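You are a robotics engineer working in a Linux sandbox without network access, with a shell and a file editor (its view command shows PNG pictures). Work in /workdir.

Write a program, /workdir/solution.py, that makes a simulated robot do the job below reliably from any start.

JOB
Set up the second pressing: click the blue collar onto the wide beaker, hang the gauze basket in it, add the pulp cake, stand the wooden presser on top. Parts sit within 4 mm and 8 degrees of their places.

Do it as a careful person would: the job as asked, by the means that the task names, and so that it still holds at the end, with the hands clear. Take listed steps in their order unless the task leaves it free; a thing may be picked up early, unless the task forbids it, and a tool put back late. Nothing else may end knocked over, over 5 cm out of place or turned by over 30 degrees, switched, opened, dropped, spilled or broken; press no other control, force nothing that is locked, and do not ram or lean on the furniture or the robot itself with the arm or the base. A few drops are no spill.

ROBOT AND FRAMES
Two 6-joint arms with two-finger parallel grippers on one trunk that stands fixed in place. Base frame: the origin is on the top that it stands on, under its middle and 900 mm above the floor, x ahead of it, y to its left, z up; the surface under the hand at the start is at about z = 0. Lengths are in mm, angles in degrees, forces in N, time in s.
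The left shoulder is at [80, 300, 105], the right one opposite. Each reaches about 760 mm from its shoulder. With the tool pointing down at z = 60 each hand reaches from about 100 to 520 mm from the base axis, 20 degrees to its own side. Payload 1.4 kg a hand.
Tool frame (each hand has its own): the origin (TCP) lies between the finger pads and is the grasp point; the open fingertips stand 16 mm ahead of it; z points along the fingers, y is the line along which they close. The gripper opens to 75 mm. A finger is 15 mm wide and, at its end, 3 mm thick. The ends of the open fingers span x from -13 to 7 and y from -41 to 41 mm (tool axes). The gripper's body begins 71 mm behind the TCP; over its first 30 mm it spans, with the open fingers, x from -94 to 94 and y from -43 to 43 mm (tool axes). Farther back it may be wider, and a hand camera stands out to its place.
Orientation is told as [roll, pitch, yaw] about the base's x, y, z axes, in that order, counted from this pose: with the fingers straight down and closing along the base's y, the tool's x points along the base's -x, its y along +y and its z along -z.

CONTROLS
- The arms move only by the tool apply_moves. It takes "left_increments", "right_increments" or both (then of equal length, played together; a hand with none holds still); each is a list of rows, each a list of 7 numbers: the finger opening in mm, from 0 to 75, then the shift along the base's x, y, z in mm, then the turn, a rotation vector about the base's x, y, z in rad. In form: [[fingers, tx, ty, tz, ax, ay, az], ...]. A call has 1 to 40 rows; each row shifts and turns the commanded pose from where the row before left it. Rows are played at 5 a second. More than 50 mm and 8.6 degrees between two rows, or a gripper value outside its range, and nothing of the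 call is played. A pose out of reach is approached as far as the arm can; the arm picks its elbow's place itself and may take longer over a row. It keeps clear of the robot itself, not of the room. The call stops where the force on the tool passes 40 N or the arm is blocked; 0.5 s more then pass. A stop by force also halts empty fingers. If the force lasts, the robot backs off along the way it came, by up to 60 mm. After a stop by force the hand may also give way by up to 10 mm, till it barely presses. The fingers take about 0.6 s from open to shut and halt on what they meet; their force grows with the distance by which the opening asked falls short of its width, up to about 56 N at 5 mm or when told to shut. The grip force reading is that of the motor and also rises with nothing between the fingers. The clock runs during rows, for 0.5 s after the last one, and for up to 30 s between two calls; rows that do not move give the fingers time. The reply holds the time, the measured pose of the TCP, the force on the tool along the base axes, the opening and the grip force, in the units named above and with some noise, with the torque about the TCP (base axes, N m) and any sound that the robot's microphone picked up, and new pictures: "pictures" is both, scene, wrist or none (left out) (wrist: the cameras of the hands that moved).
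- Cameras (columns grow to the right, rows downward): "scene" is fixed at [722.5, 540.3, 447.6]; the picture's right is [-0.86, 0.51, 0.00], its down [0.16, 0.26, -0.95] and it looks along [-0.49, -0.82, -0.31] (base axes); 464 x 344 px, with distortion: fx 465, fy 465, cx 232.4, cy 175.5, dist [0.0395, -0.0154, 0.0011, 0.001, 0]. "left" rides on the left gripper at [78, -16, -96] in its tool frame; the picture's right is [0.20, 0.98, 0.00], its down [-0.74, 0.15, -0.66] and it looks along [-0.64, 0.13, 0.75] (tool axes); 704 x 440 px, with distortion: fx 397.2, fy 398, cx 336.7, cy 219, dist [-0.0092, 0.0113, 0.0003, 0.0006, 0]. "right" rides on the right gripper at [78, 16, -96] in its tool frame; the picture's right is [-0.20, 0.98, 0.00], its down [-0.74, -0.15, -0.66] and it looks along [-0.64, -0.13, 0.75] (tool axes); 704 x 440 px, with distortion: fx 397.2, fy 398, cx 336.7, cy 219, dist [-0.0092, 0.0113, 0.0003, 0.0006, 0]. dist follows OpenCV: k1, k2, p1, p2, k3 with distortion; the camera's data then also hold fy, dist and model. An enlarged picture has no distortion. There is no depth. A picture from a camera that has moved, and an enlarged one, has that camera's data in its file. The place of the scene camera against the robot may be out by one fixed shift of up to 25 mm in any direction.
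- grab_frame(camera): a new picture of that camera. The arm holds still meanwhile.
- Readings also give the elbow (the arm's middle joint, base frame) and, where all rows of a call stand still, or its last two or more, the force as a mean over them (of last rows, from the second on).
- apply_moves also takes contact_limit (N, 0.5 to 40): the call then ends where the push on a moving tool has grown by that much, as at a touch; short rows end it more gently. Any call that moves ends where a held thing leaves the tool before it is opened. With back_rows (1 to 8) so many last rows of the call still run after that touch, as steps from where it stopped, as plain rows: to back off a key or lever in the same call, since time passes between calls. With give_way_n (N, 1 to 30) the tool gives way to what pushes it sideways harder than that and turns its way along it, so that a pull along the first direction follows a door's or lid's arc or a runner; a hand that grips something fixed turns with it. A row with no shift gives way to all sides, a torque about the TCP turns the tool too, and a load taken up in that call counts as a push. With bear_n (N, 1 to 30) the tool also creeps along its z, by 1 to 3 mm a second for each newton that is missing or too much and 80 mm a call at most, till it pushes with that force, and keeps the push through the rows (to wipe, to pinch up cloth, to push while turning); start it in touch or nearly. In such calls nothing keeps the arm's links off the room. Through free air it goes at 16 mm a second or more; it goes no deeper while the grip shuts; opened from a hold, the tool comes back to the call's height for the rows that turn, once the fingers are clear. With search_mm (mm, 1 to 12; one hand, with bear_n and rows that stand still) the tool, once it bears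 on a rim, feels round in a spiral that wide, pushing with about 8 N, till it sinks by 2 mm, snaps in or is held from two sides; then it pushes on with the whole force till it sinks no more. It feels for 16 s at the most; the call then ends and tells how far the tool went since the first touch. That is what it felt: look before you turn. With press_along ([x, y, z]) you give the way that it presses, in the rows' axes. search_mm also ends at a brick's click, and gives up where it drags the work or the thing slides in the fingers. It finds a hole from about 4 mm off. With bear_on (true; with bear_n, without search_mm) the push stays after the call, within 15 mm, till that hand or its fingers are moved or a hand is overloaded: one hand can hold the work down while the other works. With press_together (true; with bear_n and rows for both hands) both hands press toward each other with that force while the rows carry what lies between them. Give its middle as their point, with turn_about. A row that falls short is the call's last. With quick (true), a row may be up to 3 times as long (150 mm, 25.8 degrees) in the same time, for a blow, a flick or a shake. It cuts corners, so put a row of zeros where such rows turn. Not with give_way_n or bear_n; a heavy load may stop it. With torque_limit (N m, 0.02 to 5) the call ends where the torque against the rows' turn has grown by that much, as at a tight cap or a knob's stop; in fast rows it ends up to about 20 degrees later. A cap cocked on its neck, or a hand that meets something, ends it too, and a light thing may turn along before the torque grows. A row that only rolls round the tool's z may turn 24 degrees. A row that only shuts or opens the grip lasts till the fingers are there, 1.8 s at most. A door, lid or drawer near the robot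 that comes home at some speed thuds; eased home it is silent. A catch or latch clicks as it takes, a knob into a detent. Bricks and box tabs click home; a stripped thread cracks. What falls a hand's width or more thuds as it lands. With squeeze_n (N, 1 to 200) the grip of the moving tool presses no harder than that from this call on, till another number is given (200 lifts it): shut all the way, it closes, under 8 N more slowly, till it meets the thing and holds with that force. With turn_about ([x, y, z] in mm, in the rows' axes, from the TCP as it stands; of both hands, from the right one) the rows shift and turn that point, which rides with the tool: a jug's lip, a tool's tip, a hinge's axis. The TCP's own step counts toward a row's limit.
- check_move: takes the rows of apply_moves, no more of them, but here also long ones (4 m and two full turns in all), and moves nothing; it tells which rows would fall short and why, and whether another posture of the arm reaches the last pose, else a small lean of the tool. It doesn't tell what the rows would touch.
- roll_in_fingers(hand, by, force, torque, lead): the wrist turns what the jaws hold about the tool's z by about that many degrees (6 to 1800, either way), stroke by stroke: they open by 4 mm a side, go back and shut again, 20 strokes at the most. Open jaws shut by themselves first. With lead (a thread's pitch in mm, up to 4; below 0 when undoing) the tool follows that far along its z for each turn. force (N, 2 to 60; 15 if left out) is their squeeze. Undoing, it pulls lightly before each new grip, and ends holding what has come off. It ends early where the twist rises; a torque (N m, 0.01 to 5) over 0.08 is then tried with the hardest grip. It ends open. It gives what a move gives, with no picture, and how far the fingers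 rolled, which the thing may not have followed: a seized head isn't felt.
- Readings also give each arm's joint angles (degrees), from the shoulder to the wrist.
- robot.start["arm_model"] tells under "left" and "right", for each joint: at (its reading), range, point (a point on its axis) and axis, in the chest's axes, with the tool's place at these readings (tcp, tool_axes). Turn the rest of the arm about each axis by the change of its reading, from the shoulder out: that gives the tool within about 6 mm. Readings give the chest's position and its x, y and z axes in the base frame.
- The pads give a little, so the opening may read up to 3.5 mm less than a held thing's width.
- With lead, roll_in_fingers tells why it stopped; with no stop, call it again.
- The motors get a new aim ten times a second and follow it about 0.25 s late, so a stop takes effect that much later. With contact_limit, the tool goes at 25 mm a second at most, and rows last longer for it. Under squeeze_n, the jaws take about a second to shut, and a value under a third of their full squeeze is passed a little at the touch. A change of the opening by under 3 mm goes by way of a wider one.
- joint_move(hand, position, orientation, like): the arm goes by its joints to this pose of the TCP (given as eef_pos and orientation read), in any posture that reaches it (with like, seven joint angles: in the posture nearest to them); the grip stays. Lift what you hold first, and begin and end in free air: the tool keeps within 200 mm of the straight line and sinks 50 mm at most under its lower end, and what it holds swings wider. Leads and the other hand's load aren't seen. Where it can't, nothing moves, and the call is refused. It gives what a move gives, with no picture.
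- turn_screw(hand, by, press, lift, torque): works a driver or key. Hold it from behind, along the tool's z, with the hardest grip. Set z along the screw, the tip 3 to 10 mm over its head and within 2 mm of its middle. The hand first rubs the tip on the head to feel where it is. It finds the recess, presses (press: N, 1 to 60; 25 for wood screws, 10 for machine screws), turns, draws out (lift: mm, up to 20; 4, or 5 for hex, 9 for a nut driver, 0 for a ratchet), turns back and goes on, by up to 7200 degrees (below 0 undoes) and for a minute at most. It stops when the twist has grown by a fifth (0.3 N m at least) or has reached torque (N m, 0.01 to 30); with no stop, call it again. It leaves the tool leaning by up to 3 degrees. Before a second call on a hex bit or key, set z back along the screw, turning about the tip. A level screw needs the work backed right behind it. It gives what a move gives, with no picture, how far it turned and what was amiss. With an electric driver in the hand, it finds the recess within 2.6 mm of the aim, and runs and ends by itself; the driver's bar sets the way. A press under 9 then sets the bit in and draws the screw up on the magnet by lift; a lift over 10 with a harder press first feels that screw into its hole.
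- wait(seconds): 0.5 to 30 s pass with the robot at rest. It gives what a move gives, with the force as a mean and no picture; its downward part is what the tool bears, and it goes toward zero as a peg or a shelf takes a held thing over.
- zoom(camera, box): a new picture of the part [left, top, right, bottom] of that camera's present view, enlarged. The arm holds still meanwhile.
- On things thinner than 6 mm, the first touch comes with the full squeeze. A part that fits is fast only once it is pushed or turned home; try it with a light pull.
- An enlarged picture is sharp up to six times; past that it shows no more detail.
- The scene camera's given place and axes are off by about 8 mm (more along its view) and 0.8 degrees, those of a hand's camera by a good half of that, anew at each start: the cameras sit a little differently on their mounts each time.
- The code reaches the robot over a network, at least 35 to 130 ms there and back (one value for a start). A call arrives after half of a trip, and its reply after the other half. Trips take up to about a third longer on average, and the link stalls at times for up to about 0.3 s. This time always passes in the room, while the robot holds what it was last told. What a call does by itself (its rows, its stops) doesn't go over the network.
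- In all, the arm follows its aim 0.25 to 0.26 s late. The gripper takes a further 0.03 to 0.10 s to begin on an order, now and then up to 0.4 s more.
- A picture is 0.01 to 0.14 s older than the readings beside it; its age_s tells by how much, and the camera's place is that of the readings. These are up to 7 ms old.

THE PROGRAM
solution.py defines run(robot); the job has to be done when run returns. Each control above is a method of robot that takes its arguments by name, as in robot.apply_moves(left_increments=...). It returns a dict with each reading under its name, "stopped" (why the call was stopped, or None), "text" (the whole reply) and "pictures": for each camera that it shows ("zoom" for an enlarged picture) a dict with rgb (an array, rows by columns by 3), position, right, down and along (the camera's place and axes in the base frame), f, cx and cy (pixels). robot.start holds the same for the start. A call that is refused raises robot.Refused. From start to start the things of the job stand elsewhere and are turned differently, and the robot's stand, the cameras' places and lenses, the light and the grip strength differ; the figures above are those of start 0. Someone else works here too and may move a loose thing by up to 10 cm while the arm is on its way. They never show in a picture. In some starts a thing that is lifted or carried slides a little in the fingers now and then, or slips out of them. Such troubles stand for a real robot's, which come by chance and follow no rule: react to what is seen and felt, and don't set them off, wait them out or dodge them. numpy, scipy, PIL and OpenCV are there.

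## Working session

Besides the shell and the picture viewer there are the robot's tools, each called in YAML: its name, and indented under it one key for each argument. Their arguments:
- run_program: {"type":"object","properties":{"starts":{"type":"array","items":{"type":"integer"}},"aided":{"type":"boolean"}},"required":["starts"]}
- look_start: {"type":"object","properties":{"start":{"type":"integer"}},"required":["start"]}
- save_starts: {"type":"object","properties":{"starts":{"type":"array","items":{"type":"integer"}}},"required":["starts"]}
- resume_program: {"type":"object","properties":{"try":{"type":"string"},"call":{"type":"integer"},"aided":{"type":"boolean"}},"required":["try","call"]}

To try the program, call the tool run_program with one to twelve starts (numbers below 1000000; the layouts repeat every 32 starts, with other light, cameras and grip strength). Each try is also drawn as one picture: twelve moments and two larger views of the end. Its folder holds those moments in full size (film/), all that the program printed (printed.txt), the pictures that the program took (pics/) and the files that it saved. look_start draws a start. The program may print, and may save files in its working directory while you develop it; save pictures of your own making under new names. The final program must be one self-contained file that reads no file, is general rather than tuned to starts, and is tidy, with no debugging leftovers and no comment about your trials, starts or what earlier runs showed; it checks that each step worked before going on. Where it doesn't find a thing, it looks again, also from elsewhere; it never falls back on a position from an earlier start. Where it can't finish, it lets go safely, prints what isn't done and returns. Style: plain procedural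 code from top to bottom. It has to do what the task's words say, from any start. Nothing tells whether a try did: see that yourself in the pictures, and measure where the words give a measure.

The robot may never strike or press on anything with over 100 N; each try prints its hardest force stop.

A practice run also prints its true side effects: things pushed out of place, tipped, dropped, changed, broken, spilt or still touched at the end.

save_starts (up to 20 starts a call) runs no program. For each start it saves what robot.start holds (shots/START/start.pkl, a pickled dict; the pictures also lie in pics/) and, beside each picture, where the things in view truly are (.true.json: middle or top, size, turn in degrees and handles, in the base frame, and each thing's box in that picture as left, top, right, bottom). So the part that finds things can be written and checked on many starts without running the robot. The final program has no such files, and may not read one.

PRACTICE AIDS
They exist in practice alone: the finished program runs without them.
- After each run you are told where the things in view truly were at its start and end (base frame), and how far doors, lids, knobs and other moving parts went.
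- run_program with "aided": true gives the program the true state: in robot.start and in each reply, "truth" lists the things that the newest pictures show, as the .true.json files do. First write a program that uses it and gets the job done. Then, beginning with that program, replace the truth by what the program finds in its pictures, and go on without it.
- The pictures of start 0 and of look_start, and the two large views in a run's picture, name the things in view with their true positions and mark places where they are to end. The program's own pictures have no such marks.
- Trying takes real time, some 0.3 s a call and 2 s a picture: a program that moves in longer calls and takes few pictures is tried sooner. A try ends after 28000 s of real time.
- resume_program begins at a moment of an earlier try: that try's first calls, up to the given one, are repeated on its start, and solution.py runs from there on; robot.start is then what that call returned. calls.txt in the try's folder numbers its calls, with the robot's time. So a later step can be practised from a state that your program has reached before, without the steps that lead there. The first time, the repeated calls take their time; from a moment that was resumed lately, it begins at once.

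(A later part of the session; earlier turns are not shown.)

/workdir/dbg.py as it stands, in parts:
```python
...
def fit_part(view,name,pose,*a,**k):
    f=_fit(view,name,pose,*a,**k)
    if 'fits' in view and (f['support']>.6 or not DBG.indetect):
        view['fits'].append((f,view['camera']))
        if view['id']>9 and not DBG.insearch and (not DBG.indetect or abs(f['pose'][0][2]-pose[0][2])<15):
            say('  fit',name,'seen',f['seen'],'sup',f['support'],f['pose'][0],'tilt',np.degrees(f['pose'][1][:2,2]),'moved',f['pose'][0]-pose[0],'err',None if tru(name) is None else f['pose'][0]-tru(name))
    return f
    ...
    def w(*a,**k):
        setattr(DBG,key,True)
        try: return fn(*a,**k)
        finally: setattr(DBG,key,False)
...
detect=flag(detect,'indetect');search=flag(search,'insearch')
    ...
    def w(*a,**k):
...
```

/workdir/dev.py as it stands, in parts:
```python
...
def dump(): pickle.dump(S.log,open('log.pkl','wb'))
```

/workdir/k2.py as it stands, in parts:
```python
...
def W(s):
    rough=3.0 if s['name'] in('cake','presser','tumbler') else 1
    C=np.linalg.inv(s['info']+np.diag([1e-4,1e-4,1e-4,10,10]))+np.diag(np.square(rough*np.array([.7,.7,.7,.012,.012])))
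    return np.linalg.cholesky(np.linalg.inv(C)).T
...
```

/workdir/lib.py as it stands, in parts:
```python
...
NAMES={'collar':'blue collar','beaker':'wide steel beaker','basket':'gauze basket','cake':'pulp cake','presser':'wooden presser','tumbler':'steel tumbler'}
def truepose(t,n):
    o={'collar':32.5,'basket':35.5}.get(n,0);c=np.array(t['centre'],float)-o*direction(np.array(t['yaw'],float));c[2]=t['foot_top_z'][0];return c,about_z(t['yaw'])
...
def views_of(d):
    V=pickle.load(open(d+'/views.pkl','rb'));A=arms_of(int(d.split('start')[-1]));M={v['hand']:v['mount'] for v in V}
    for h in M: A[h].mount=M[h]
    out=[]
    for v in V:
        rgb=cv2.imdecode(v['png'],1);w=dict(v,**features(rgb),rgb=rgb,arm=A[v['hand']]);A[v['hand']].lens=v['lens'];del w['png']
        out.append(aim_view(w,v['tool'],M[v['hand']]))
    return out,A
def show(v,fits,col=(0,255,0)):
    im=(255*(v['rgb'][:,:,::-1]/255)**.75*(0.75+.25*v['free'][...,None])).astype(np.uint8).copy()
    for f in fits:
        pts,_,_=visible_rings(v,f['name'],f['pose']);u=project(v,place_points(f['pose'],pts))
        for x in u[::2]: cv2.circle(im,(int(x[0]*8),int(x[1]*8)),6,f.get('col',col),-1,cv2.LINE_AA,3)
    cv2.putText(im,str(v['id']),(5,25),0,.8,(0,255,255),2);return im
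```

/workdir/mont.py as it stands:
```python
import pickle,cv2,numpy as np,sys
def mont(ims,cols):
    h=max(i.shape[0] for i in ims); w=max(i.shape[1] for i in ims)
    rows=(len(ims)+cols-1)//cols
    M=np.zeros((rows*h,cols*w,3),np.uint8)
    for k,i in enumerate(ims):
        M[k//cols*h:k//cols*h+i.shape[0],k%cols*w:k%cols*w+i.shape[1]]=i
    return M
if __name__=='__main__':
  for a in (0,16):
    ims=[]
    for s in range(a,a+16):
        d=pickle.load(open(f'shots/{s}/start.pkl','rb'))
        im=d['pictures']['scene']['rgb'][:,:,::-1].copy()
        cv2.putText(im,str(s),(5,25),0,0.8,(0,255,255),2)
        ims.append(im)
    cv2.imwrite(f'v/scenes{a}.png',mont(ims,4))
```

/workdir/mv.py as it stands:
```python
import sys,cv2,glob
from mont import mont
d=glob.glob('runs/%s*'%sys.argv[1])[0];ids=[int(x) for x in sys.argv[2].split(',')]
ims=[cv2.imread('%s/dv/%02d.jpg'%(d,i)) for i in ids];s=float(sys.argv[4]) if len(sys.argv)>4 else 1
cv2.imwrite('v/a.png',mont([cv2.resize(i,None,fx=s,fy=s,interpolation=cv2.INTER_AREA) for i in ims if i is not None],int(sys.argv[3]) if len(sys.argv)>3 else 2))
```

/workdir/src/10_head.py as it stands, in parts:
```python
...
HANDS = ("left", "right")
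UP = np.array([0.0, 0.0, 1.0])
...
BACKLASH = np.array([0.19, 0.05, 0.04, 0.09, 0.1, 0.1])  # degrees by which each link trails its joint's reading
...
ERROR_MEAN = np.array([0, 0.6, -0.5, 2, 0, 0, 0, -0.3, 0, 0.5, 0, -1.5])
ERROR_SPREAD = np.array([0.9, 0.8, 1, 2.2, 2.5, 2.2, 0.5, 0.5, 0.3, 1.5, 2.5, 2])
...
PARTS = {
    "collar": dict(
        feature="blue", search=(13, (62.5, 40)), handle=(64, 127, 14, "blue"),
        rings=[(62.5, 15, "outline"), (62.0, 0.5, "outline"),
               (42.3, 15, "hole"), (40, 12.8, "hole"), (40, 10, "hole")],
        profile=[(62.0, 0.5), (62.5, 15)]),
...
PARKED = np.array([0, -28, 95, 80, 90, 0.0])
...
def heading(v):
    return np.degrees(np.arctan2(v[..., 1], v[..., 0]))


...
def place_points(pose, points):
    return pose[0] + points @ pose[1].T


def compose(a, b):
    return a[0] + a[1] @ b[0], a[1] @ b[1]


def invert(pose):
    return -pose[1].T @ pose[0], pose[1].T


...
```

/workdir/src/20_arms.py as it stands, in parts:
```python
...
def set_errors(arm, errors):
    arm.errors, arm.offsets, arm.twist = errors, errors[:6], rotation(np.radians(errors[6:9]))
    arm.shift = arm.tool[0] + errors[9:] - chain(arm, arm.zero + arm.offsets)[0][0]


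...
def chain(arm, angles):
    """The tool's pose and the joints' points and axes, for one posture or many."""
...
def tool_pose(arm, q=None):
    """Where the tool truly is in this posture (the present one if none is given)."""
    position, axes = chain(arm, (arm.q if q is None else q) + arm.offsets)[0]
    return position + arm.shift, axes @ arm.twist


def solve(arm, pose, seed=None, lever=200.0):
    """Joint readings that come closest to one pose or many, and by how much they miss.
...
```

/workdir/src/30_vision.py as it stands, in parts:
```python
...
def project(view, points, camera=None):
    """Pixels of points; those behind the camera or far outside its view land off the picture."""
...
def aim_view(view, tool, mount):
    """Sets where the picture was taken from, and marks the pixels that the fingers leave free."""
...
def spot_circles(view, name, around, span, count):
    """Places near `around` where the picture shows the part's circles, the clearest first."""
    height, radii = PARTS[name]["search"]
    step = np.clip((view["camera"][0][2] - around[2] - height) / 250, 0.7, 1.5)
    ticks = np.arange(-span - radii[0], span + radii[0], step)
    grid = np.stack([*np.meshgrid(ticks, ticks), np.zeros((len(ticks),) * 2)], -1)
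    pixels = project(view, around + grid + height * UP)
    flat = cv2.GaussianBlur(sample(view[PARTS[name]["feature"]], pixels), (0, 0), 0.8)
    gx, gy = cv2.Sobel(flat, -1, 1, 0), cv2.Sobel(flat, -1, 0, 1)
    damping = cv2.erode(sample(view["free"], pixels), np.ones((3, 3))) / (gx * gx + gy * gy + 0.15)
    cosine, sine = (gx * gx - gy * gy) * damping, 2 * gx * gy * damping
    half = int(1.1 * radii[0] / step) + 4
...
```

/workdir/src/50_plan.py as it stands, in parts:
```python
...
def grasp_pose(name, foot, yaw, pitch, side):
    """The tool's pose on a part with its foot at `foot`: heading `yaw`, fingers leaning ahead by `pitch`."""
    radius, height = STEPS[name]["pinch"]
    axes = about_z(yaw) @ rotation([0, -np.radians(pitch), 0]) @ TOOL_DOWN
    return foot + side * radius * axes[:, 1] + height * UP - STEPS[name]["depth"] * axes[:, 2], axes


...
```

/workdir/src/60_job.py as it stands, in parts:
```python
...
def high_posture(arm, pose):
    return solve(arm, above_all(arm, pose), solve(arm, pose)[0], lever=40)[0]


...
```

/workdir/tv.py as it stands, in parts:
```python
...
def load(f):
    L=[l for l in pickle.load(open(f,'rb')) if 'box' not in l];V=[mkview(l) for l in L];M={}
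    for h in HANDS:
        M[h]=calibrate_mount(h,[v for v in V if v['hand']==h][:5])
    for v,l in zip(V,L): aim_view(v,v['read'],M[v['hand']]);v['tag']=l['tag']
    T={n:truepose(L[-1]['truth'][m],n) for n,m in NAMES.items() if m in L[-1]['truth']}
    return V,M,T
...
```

View /workdir/v/a.png

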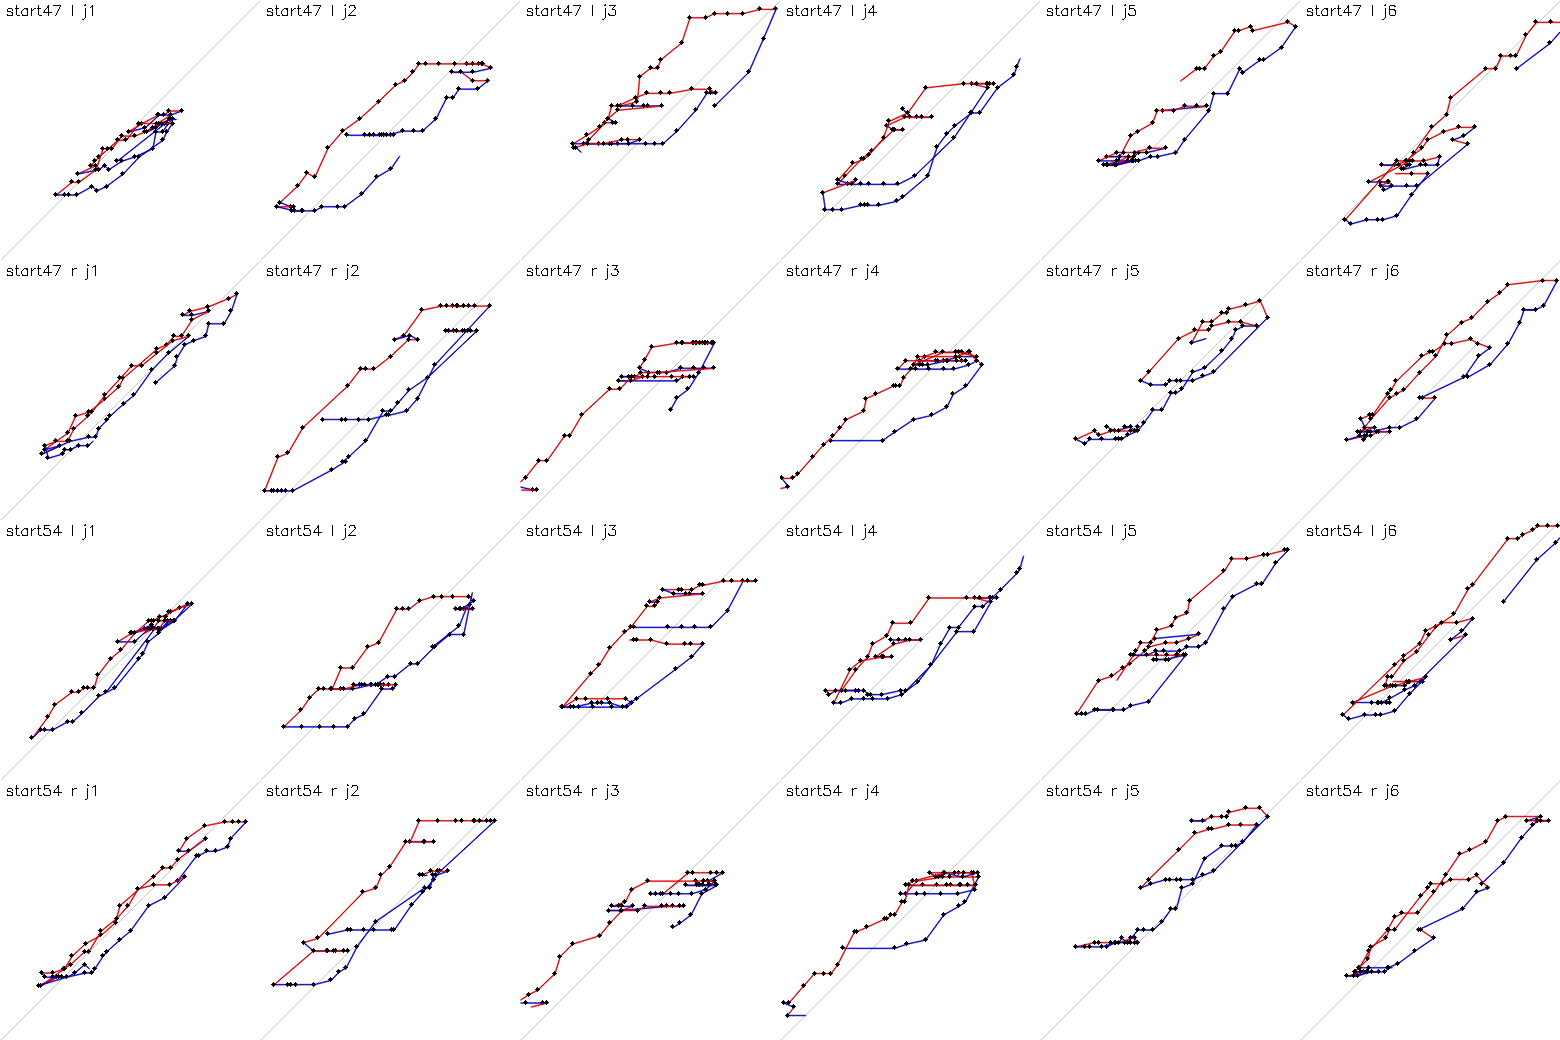

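```bash
cd /workdir && cat > pl2.py <<'EOF'
import pickle,glob,numpy as np
np.set_printoptions(precision=2,suppress=True)
for f in sorted(glob.glob('runs/023*/log.pkl')):
    for hand,L in pickle.load(open(f,'rb')):
        C=np.array([l[0] for l in L]);Q=np.array([l[1] for l in L]);d=np.diff(Q,axis=0);lead=(C-Q)[1:];dc=np.diff(C,axis=0)
        o=[];s=[]
        for j in range(6):
            u=lead[(d[:,j]>.15)&(dc[:,j]>0),j];w=lead[(d[:,j]<-.15)&(dc[:,j]<0),j]
            o.append((np.mean(u)-np.mean(w))/2 if len(u) and len(w) else np.nan);s.append(np.std(np.r_[u-u.mean(),w-w.mean()]))
        print(f[9:16],hand[0],np.array(o),np.array(s))
EOF
python3 pl2.py 2>/dev/null; python3 mv.py 022_start47 0,1,2,3,4,5,6,7,8 3 .7
```

```text
start47 l [0.33 0.87 0.94 0.79 0.56 0.44] [0.21 0.14 0.18 0.14 0.18 0.16]
start47 l [0.38 1.09 0.65 0.57 0.56 0.5 ] [0.2  0.17 0.23 0.12 0.1  0.15]
start47 r [0.29 0.74 0.78 0.84 0.54 0.62] [0.16 0.16 0.13 0.18 0.17 0.14]
start47 r [0.22 1.12 0.73 0.56 0.5  0.58] [0.16 0.13 0.37 0.2  0.14 0.14]
start54 l [0.2  0.7  0.9  0.73 0.52 0.41] [0.2  0.15 0.16 0.16 0.1  0.11]
start54 l [0.21 1.05 0.86 0.49 0.63 0.46] [0.13 0.17 0.21 0.12 0.14 0.13]
start54 r [0.26 0.63 0.84 0.72 0.55 0.51] [0.19 0.12 0.23 0.14 0.16 0.11]
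start54 r [0.26 1.27 0.82 0.69 0.66 0.53] [0.14 0.1  0.22 0.2  0.14 0.2 ]
```

View /workdir/v/a.png

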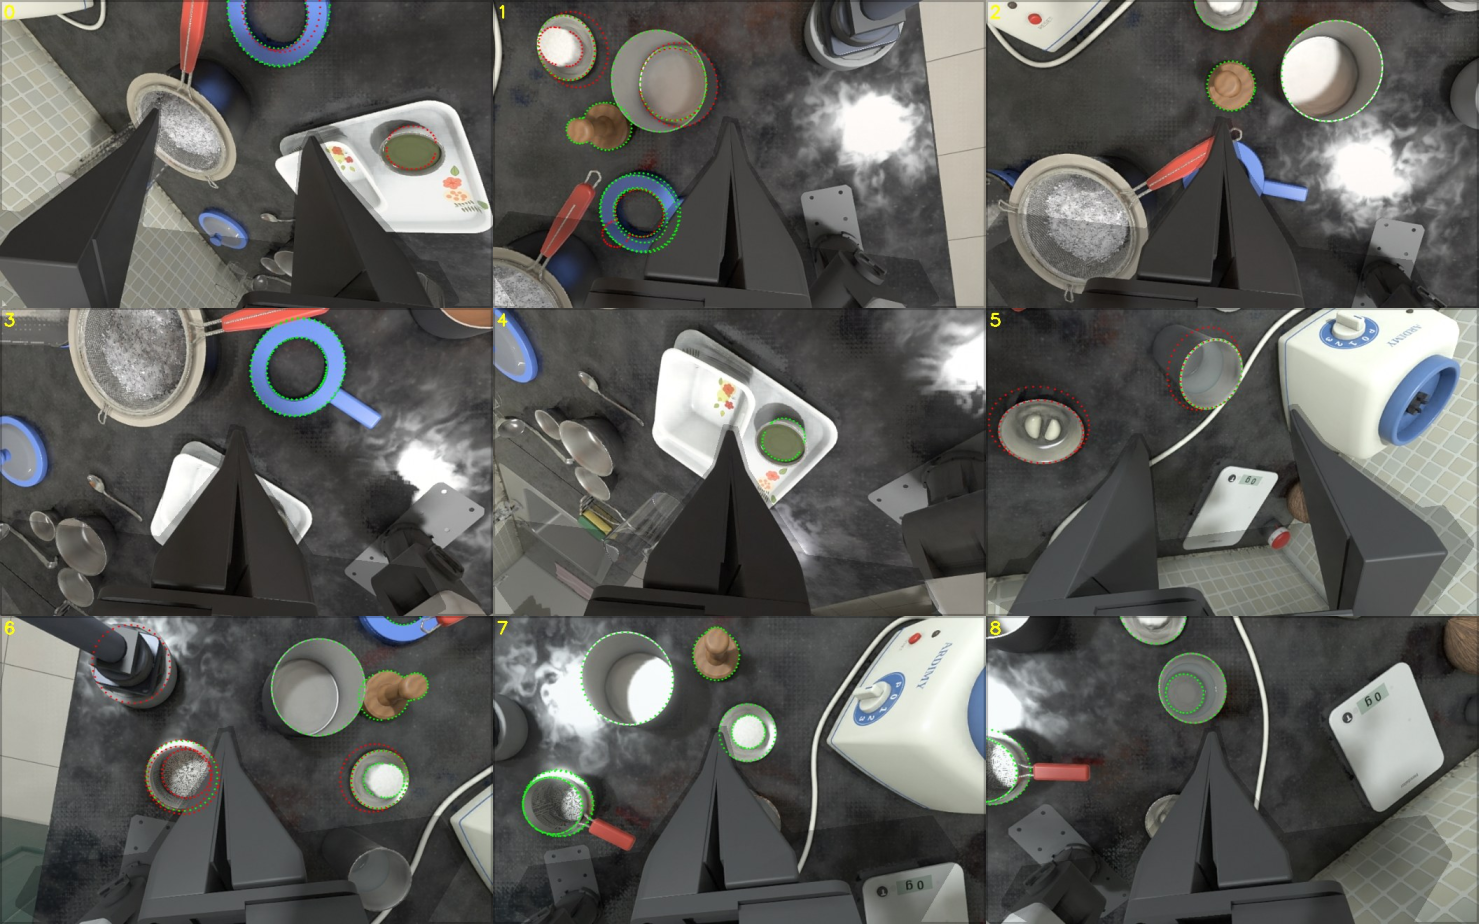

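```bash
cd /workdir && cat > k7.py <<'EOF'
from lib import *
cell,tr=pickle.load(open(glob.glob('runs/022_start54/cp_cake*')[0],'rb'))
arm=cell.arms[0];g=grasp_pose('cake',cell.poses['cake'][0],-150,15,1)
print(arm.low,arm.high,solve(arm,g),high_posture(arm,g))
V=pickle.load(open('runs/022_start54/views.pkl','rb'))
for v in V[26:29]: print(v['q'])
PARTS['strainer']=dict(feature='light',search=(103,(89,)),handle=(130,235,106,'red'),rings=[(89,103,'step')],profile=[(100,0),(100,100),(89,103)])
from mont import mont
ims=[]
for d in sorted(glob.glob('runs/02[12]*')):
    V,A=views_of(d);t=[v['truth'].get('steel pot') for v in V if 'steel pot' in v['truth']][-1];st=[v['truth']['strainer'] for v in V if 'strainer' in v['truth']][0];print(d,t['centre'],st['centre'],st['yaw']);t0=time.time()
    for v in V[:10]:
        aim_view(v,tool_pose(v['arm'],v['q']),v['arm'].mount)
        F=detect(v,'strainer',v['camera'][0]*[1,1,0],420,count=3)
        for f in F: print('   ',v['id'],f['pose'][0],round(f['score'],2),round(f['seen'],2),f['handle'],round(heading(f['pose'][1][:,0])))
        if F and len(ims)<6: ims.append(show(v,F))
    print(time.time()-t0)
cv2.imwrite('v/a.png',mont(ims,2))
EOF
python3 k7.py
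```

```text
[-145.  -85.    5.  -85.    5. -115.] [170. 115. 172.  85. 175. 115.] (array([  49. ,   23.9,   95.7,   58.6,   79.9, -105.8]), np.float64(0.004852152996312635)) [  49.    22.5   70.9   84.8   79.9 -105.8]
[  42.7   22.    65.5   83.2   77.5 -108.8]
[  46.3   21.4   87.7   66.    77.8 -106.8]
[  46.4   22.3   92.9   59.5   77.7 -106.7]
runs/021_start41 [513.0, 61.0, 50.0] [447.0, 6.0, 76.0] -139.0Traceback (most recent call last):
  File "/workdir/k7.py", line 14, in <module>
    F=detect(v,'strainer',v['camera'][0]*[1,1,0],420,count=3)
  File "<string>", line 577, in detect
  File "<string>", line 483, in fit_part
  File "<string>", line 460, in visible_rings
    return umr_minimum(a, axis, None, out, keepdims, initial, where)
ValueError: zero-size array to reduction operation minimum which has no identity
```

View /workdir/v/a.png

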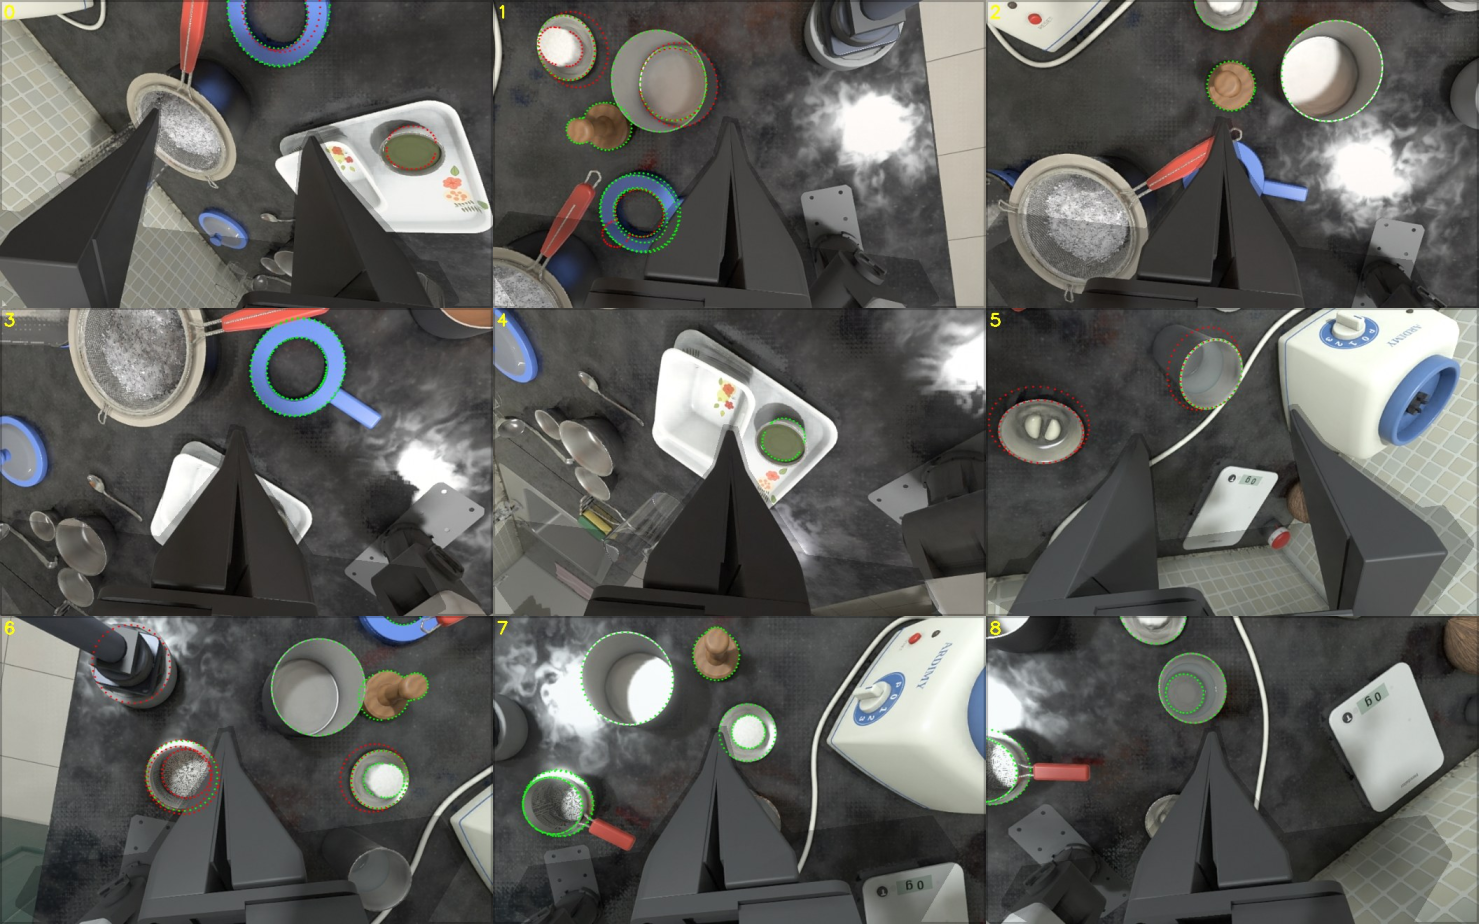

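```bash
cd /workdir && sed -i "s/rings=\[(89,103,'step')\],profile=\[(100,0),(100,100),(89,103)\]/rings=[(89,103,'outline')],profile=[(40,45),(89,103)]/" k7.py && python3 k7.py | tail -n +5
```

```text
runs/021_start41 [513.0, 61.0, 50.0] [447.0, 6.0, 76.0] -139.0
    0 [486.1  78.   -2.9] 0.84 0.57 False 0
    0 [500.1  69.4 -24.6] 0.43 0.53 False 0
    2 [522.3  67.7 -35.2] 0.9 1.0 True -140
    2 [529.7  62.8 -25. ] 0.5 1.0 True -142
11.80522871017456
runs/022_start35 [513.0, 311.0, 50.0] [447.0, 257.0, 76.0] -139.0
    0 [463.6 296.3   5.1] 0.98 0.93 True -140
    0 [503.4 303.3 -22.7] 0.52 0.93 True -142
    3 [497.7 315.3 -17.1] 0.53 1.0 True -136
    4 [491.5 319.1 -17.3] 0.62 0.33 False 0
11.723528861999512
runs/022_start44 [513.0, 161.0, 50.0] [447.0, 106.0, 76.0] -139.0
    0 [474.3 146.5  22.3] 0.98 0.72 False 0
    2 [535.5 149.5 -32.4] 0.67 0.97 True -142
    3 [493.8 154.3  25.3] 0.62 0.33 False 0
10.363924503326416
runs/022_start47 [513.0, 261.0, 50.0] [446.0, 206.0, 76.0] -140.0
    0 [506.8 256.  -18.1] 0.68 0.86 True -134
    0 [522.2 255.9 -24.2] 0.62 0.84 True -138
    0 [531.  240.  -25.8] 0.58 0.87 True -142
    2 [482.4 226.5   8.3] 0.75 0.47 True -140
    2 [509.3 236.5 -22.2] 0.6 0.5 True -142
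    3 [487.  234.6  24. ] 0.92 0.63 True -140
    3 [529.6 252.2 -22. ] 0.62 0.66 True -140
10.400064706802368
runs/022_start54 [513.0, 361.0, 50.0] [447.0, 305.0, 76.0] -141.0
    3 [544.1 378.8   2.3] 0.6 1.0 True -144
    3 [539.6 361.3  17. ] 0.58 1.0 False 0
    4 [559.2 394.6 -16.3] 0.4 0.46 False 0
10.43593454360962
```

View /workdir/v/a.png

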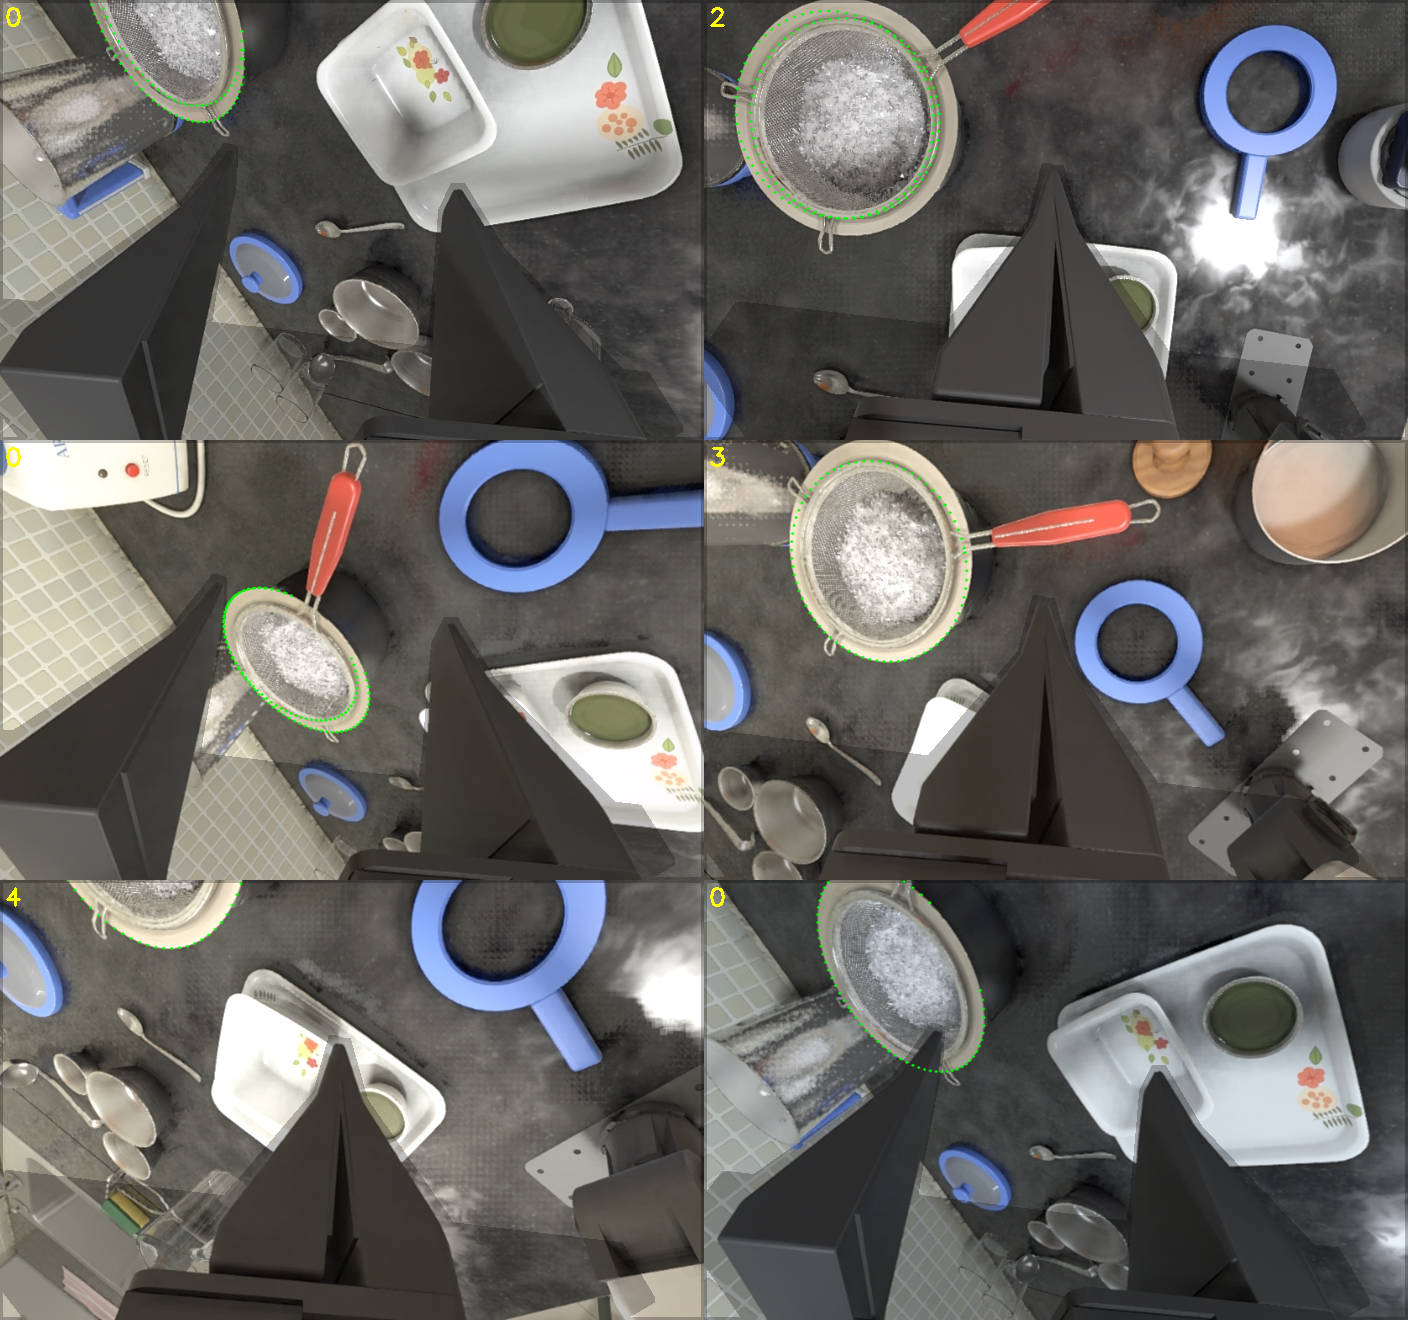

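```bash
cd /workdir && sed -i "s/search=(103,(89,)),handle=(130,235,106,'red'),rings=\[(89,103,'outline')\],profile=\[(40,45),(89,103)\]/search=(100,(100,)),handle=(130,240,106,'red'),rings=[(100,99.5,'outline')],profile=[(85,0),(88,96),(100,99.5)]/" k7.py && sed -i 's|    step = np.clip((view\["camera"\]\[0\]\[2\] - around\[2\] - height) / 250, 0.7, 1.5)|    step = max(np.clip((view["camera"][0][2] - around[2] - height) / 250, 0.7, 1.5), radii[0] / 45)|' src/30_vision.py && python3 k7.py | tail -n +5
```

```text
runs/021_start41 [513.0, 61.0, 50.0] [447.0, 6.0, 76.0] -139.0
    0 [512.1  69.4 -22.1] 0.85 0.56 False 0
    0 [502.7  52.5 -23. ] 0.56 0.53 False 0
    2 [510.1  67.  -12.8] 1.0 0.89 True -142
1.5759148597717285
runs/022_start35 [513.0, 311.0, 50.0] [447.0, 257.0, 76.0] -139.0
    0 [500.  313.6 -21.5] 0.97 0.92 True -140
    0 [500.  313.6 -21.5] 0.97 0.92 True -140
    3 [499.  309.4 -21.4] 0.98 0.88 True -140
1.7240478992462158
runs/022_start44 [513.0, 161.0, 50.0] [447.0, 106.0, 76.0] -139.0
    0 [511.3 146.2  -2.3] 0.95 0.69 False 0
    0 [541.2 141.3 -20.1] 0.81 0.67 False 0
    2 [516.7 145.5   0.1] 0.98 0.75 True -142
1.6261000633239746
runs/022_start47 [513.0, 261.0, 50.0] [446.0, 206.0, 76.0] -140.0
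    0 [504.6 243.8 -12.6] 0.98 0.86 True -140
    2 [506.1 250.5 -30.7] 0.61 0.34 True -140
    3 [518.2 247.4 -17.5] 0.89 0.59 True -138
1.7210464477539062
runs/022_start54 [513.0, 361.0, 50.0] [447.0, 305.0, 76.0] -141.0
    3 [532.3 374.2  22. ] 0.99 1.0 True -144
1.635263204574585
```

```bash
cd /workdir && cat > k8.py <<'EOF'
from lib import *
out=[]
for d in sorted(glob.glob('runs/02[012]*')):
    V,A=views_of(d);S=[];prev={}
    for v in V:
        h=v['hand']
        if '020' in d:
            p=prev.get(h,v['q']) if not(v['id']>9 and prev.get(h+'id',0)<10) else PARKED
            prev[h]=v['q'];prev[h+'id']=v['id'];v['q']=v['q']-BACKLASH*np.clip((v['q']-p)/1.5,-1,1)
        aim_view(v,tool_pose(v['arm'],v['q']),v['arm'].mount)
        if v['load']: continue
        for n in('collar','beaker','basket','presser'):
            t=v['truth'].get(NAMES[n])
            if not t or t['tilt']>0: continue
            T=truepose(t,n)
            if n=='beaker' and v['truth'].get('blue collar',{'centre':[0,0,0]})['centre'][2]>40 or n=='collar' and v['truth'].get('gauze basket',{'centre':[0,0,0]})['centre'][2]>50 or n=='presser' and T[0][2]>5: continue
            u=project(v,T[0]+PARTS[n]['search'][0]*UP)
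            if not(-40<u[0]<740 and -40<u[1]<480): continue
            fs=[f for f in detect(v,n,T[0],40,(12,4),2) if f['score']>.62 and abs(f['pose'][0][2]-T[0][2])<25]
            if fs:
                f2=fit_part(v,n,fs[0]['pose'],(20,6),3)
                S.append(dict(id=v['id'],hand=h,q=v['q'],name=n,local=compose(invert(v['tool']),f2['pose']),info=f2['information'],seen=f2['seen'],T=T,z=v['tool'][0][2]))
    for a in A.values(): a.robot=None
    out.append((d,A,S));print(d,len(S))
pickle.dump(out,open('k8.pkl','wb'))
EOF
python3 k8.py
cat > k9.py <<'EOF'
from lib import *
from k2 import W
D=pickle.load(open('k8.pkl','rb'));G=[]
for d,A,S in D:
    for h in HANDS:
        s=[x for x in S if x['hand']==h];arm=A[h]
        if len(s)<6: continue
        def tq(q):
            (p,R),P,X=chain(arm,q);pts=[(P[1]+P[2])/2,(P[2]+P[3])/2,P[4],p-100*R[:,2]];m=[1.3,.9,.5,.8];first=[1,2,3,5]
            return np.array([sum(np.cross(c-P[j],[0,0,-9.8*mm])@X[j] for c,mm,f in zip(pts,m,first) if j<=f)/1000 for j in range(6)])
        piv=np.array([PARTS[x['name']]['search'][0] for x in s])
        G.append(dict(tag=d[5:]+h[0],arm=arm,s=s,q=np.array([x['q'] for x in s]),tq=np.array([tq(x['q'])-tq(arm.zero) for x in s]),W=np.array([W(x) for x in s]),
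          local=np.array([np.c_[place_points(x['local'],p*UP),x['local'][1][:,2]] for x,p in zip(s,piv)]),T=np.array([x['T'][0]+p*UP for x,p in zip(s,piv)])))
def errs(g,x,c):
    arm=g['arm'];set_errors(arm,ERROR_MEAN+ERROR_SPREAD*x[:12]);p,R=tool_pose(arm,g['q']+g['tq']*c[:6]+(g['q']-arm.zero)/50*x[12:18]*c[9])
    m,a=np.moveaxis(R@g['local'],2,0);return np.c_[p+R@c[6:9]+m-g['T'],np.cross(UP,a)[:,:2]]
def total(c,show=False):
    t=0;Z=[];XX=[]
    for g in G:
        r=least_squares(lambda x:np.r_[(g['W']@errs(g,x,c)[...,None]).ravel(),x],g.get('x',np.zeros(18)),loss='soft_l1',f_scale=1.5);g['x']=r.x;t+=r.cost
        E=errs(g,r.x,c);Z+=[e[:3] for e,x in zip(E,g['s']) if x['z']<200 and x['name']!='presser'];XX.append(ERROR_MEAN+ERROR_SPREAD*r.x[:12])
    print(np.round(c,2).tolist(),round(t),'close rms',np.sqrt(np.mean(np.square(Z),0)).round(2).tolist(),len(Z))
    if show: print(np.mean(XX,0).round(2).tolist(),np.std(XX,0).round(2).tolist())
    return t
if __name__=='__main__':
    c=np.zeros(10);total(c,True)
    f=lambda y:np.concatenate([np.r_[(g['W']@errs(g,y[9+12*i:21+12*i].tolist()+np.zeros(6).tolist() and np.r_[y[9+12*i:21+12*i],np.zeros(6)],np.r_[y[:9],0])[...,None]).ravel()] for i,g in enumerate(G)]+[y[9:],y[:9]/3])
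    y=least_squares(f,np.r_[np.zeros(9),np.concatenate([g['x'][:12] for g in G])],loss='soft_l1',f_scale=1.5,max_nfev=15).x
    total(np.r_[y[:9],0],True);total(np.r_[y[:6],0,0,0,0]);total(np.r_[np.zeros(6),y[6:9],0]);total(np.r_[y[:9],.3]);total(np.r_[np.zeros(9),.3])
EOF
python3 k9.py
```

```text
runs/020_start41 62
runs/020_start44 61
runs/020_start47 66
runs/020_start54 70
runs/021_start41 33
runs/022_start35 32
runs/022_start44 31
runs/022_start47 34
runs/022_start54 23
[0.0, 0.0, 0.0, 0.0, 0.0, 0.0, 0.0, 0.0, 0.0, 0.0] 1063 close rms [1.3, 2.15, 1.91] 220
[-0.02, 0.64, -0.63, 2.28, -0.36, 1.31, 0.08, -0.33, 0.01, 0.24, -0.46, -1.13] [0.71, 0.5, 0.49, 2.06, 2.35, 1.55, 0.23, 0.24, 0.4, 1.05, 1.31, 1.49]
[0.0, 0.07, 0.22, 0.28, 1.0, 0.03, 0.88, 0.13, -0.25, 0.0] 964 close rms [1.22, 2.09, 1.89] 220
[-0.01, 0.47, -0.39, 1.94, -0.39, 1.29, 0.09, -0.03, 0.04, 0.9, -0.38, -1.58] [0.69, 0.48, 0.36, 2.05, 2.32, 1.51, 0.28, 0.22, 0.39, 0.96, 1.53, 1.49]
[0.0, 0.07, 0.22, 0.28, 1.0, 0.03, 0.0, 0.0, 0.0, 0.0] 996 close rms [1.23, 2.1, 1.88] 220
[0.0, 0.0, 0.0, 0.0, 0.0, 0.0, 0.88, 0.13, -0.25, 0.0] 1060 close rms [1.31, 2.16, 1.93] 220
[0.0, 0.07, 0.22, 0.28, 1.0, 0.03, 0.88, 0.13, -0.25, 0.3] 911 close rms [1.17, 2.08, 1.88] 220
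[0.0, 0.0, 0.0, 0.0, 0.0, 0.0, 0.0, 0.0, 0.0, 0.3] 948 close rms [1.2, 2.1, 1.88] 220
```

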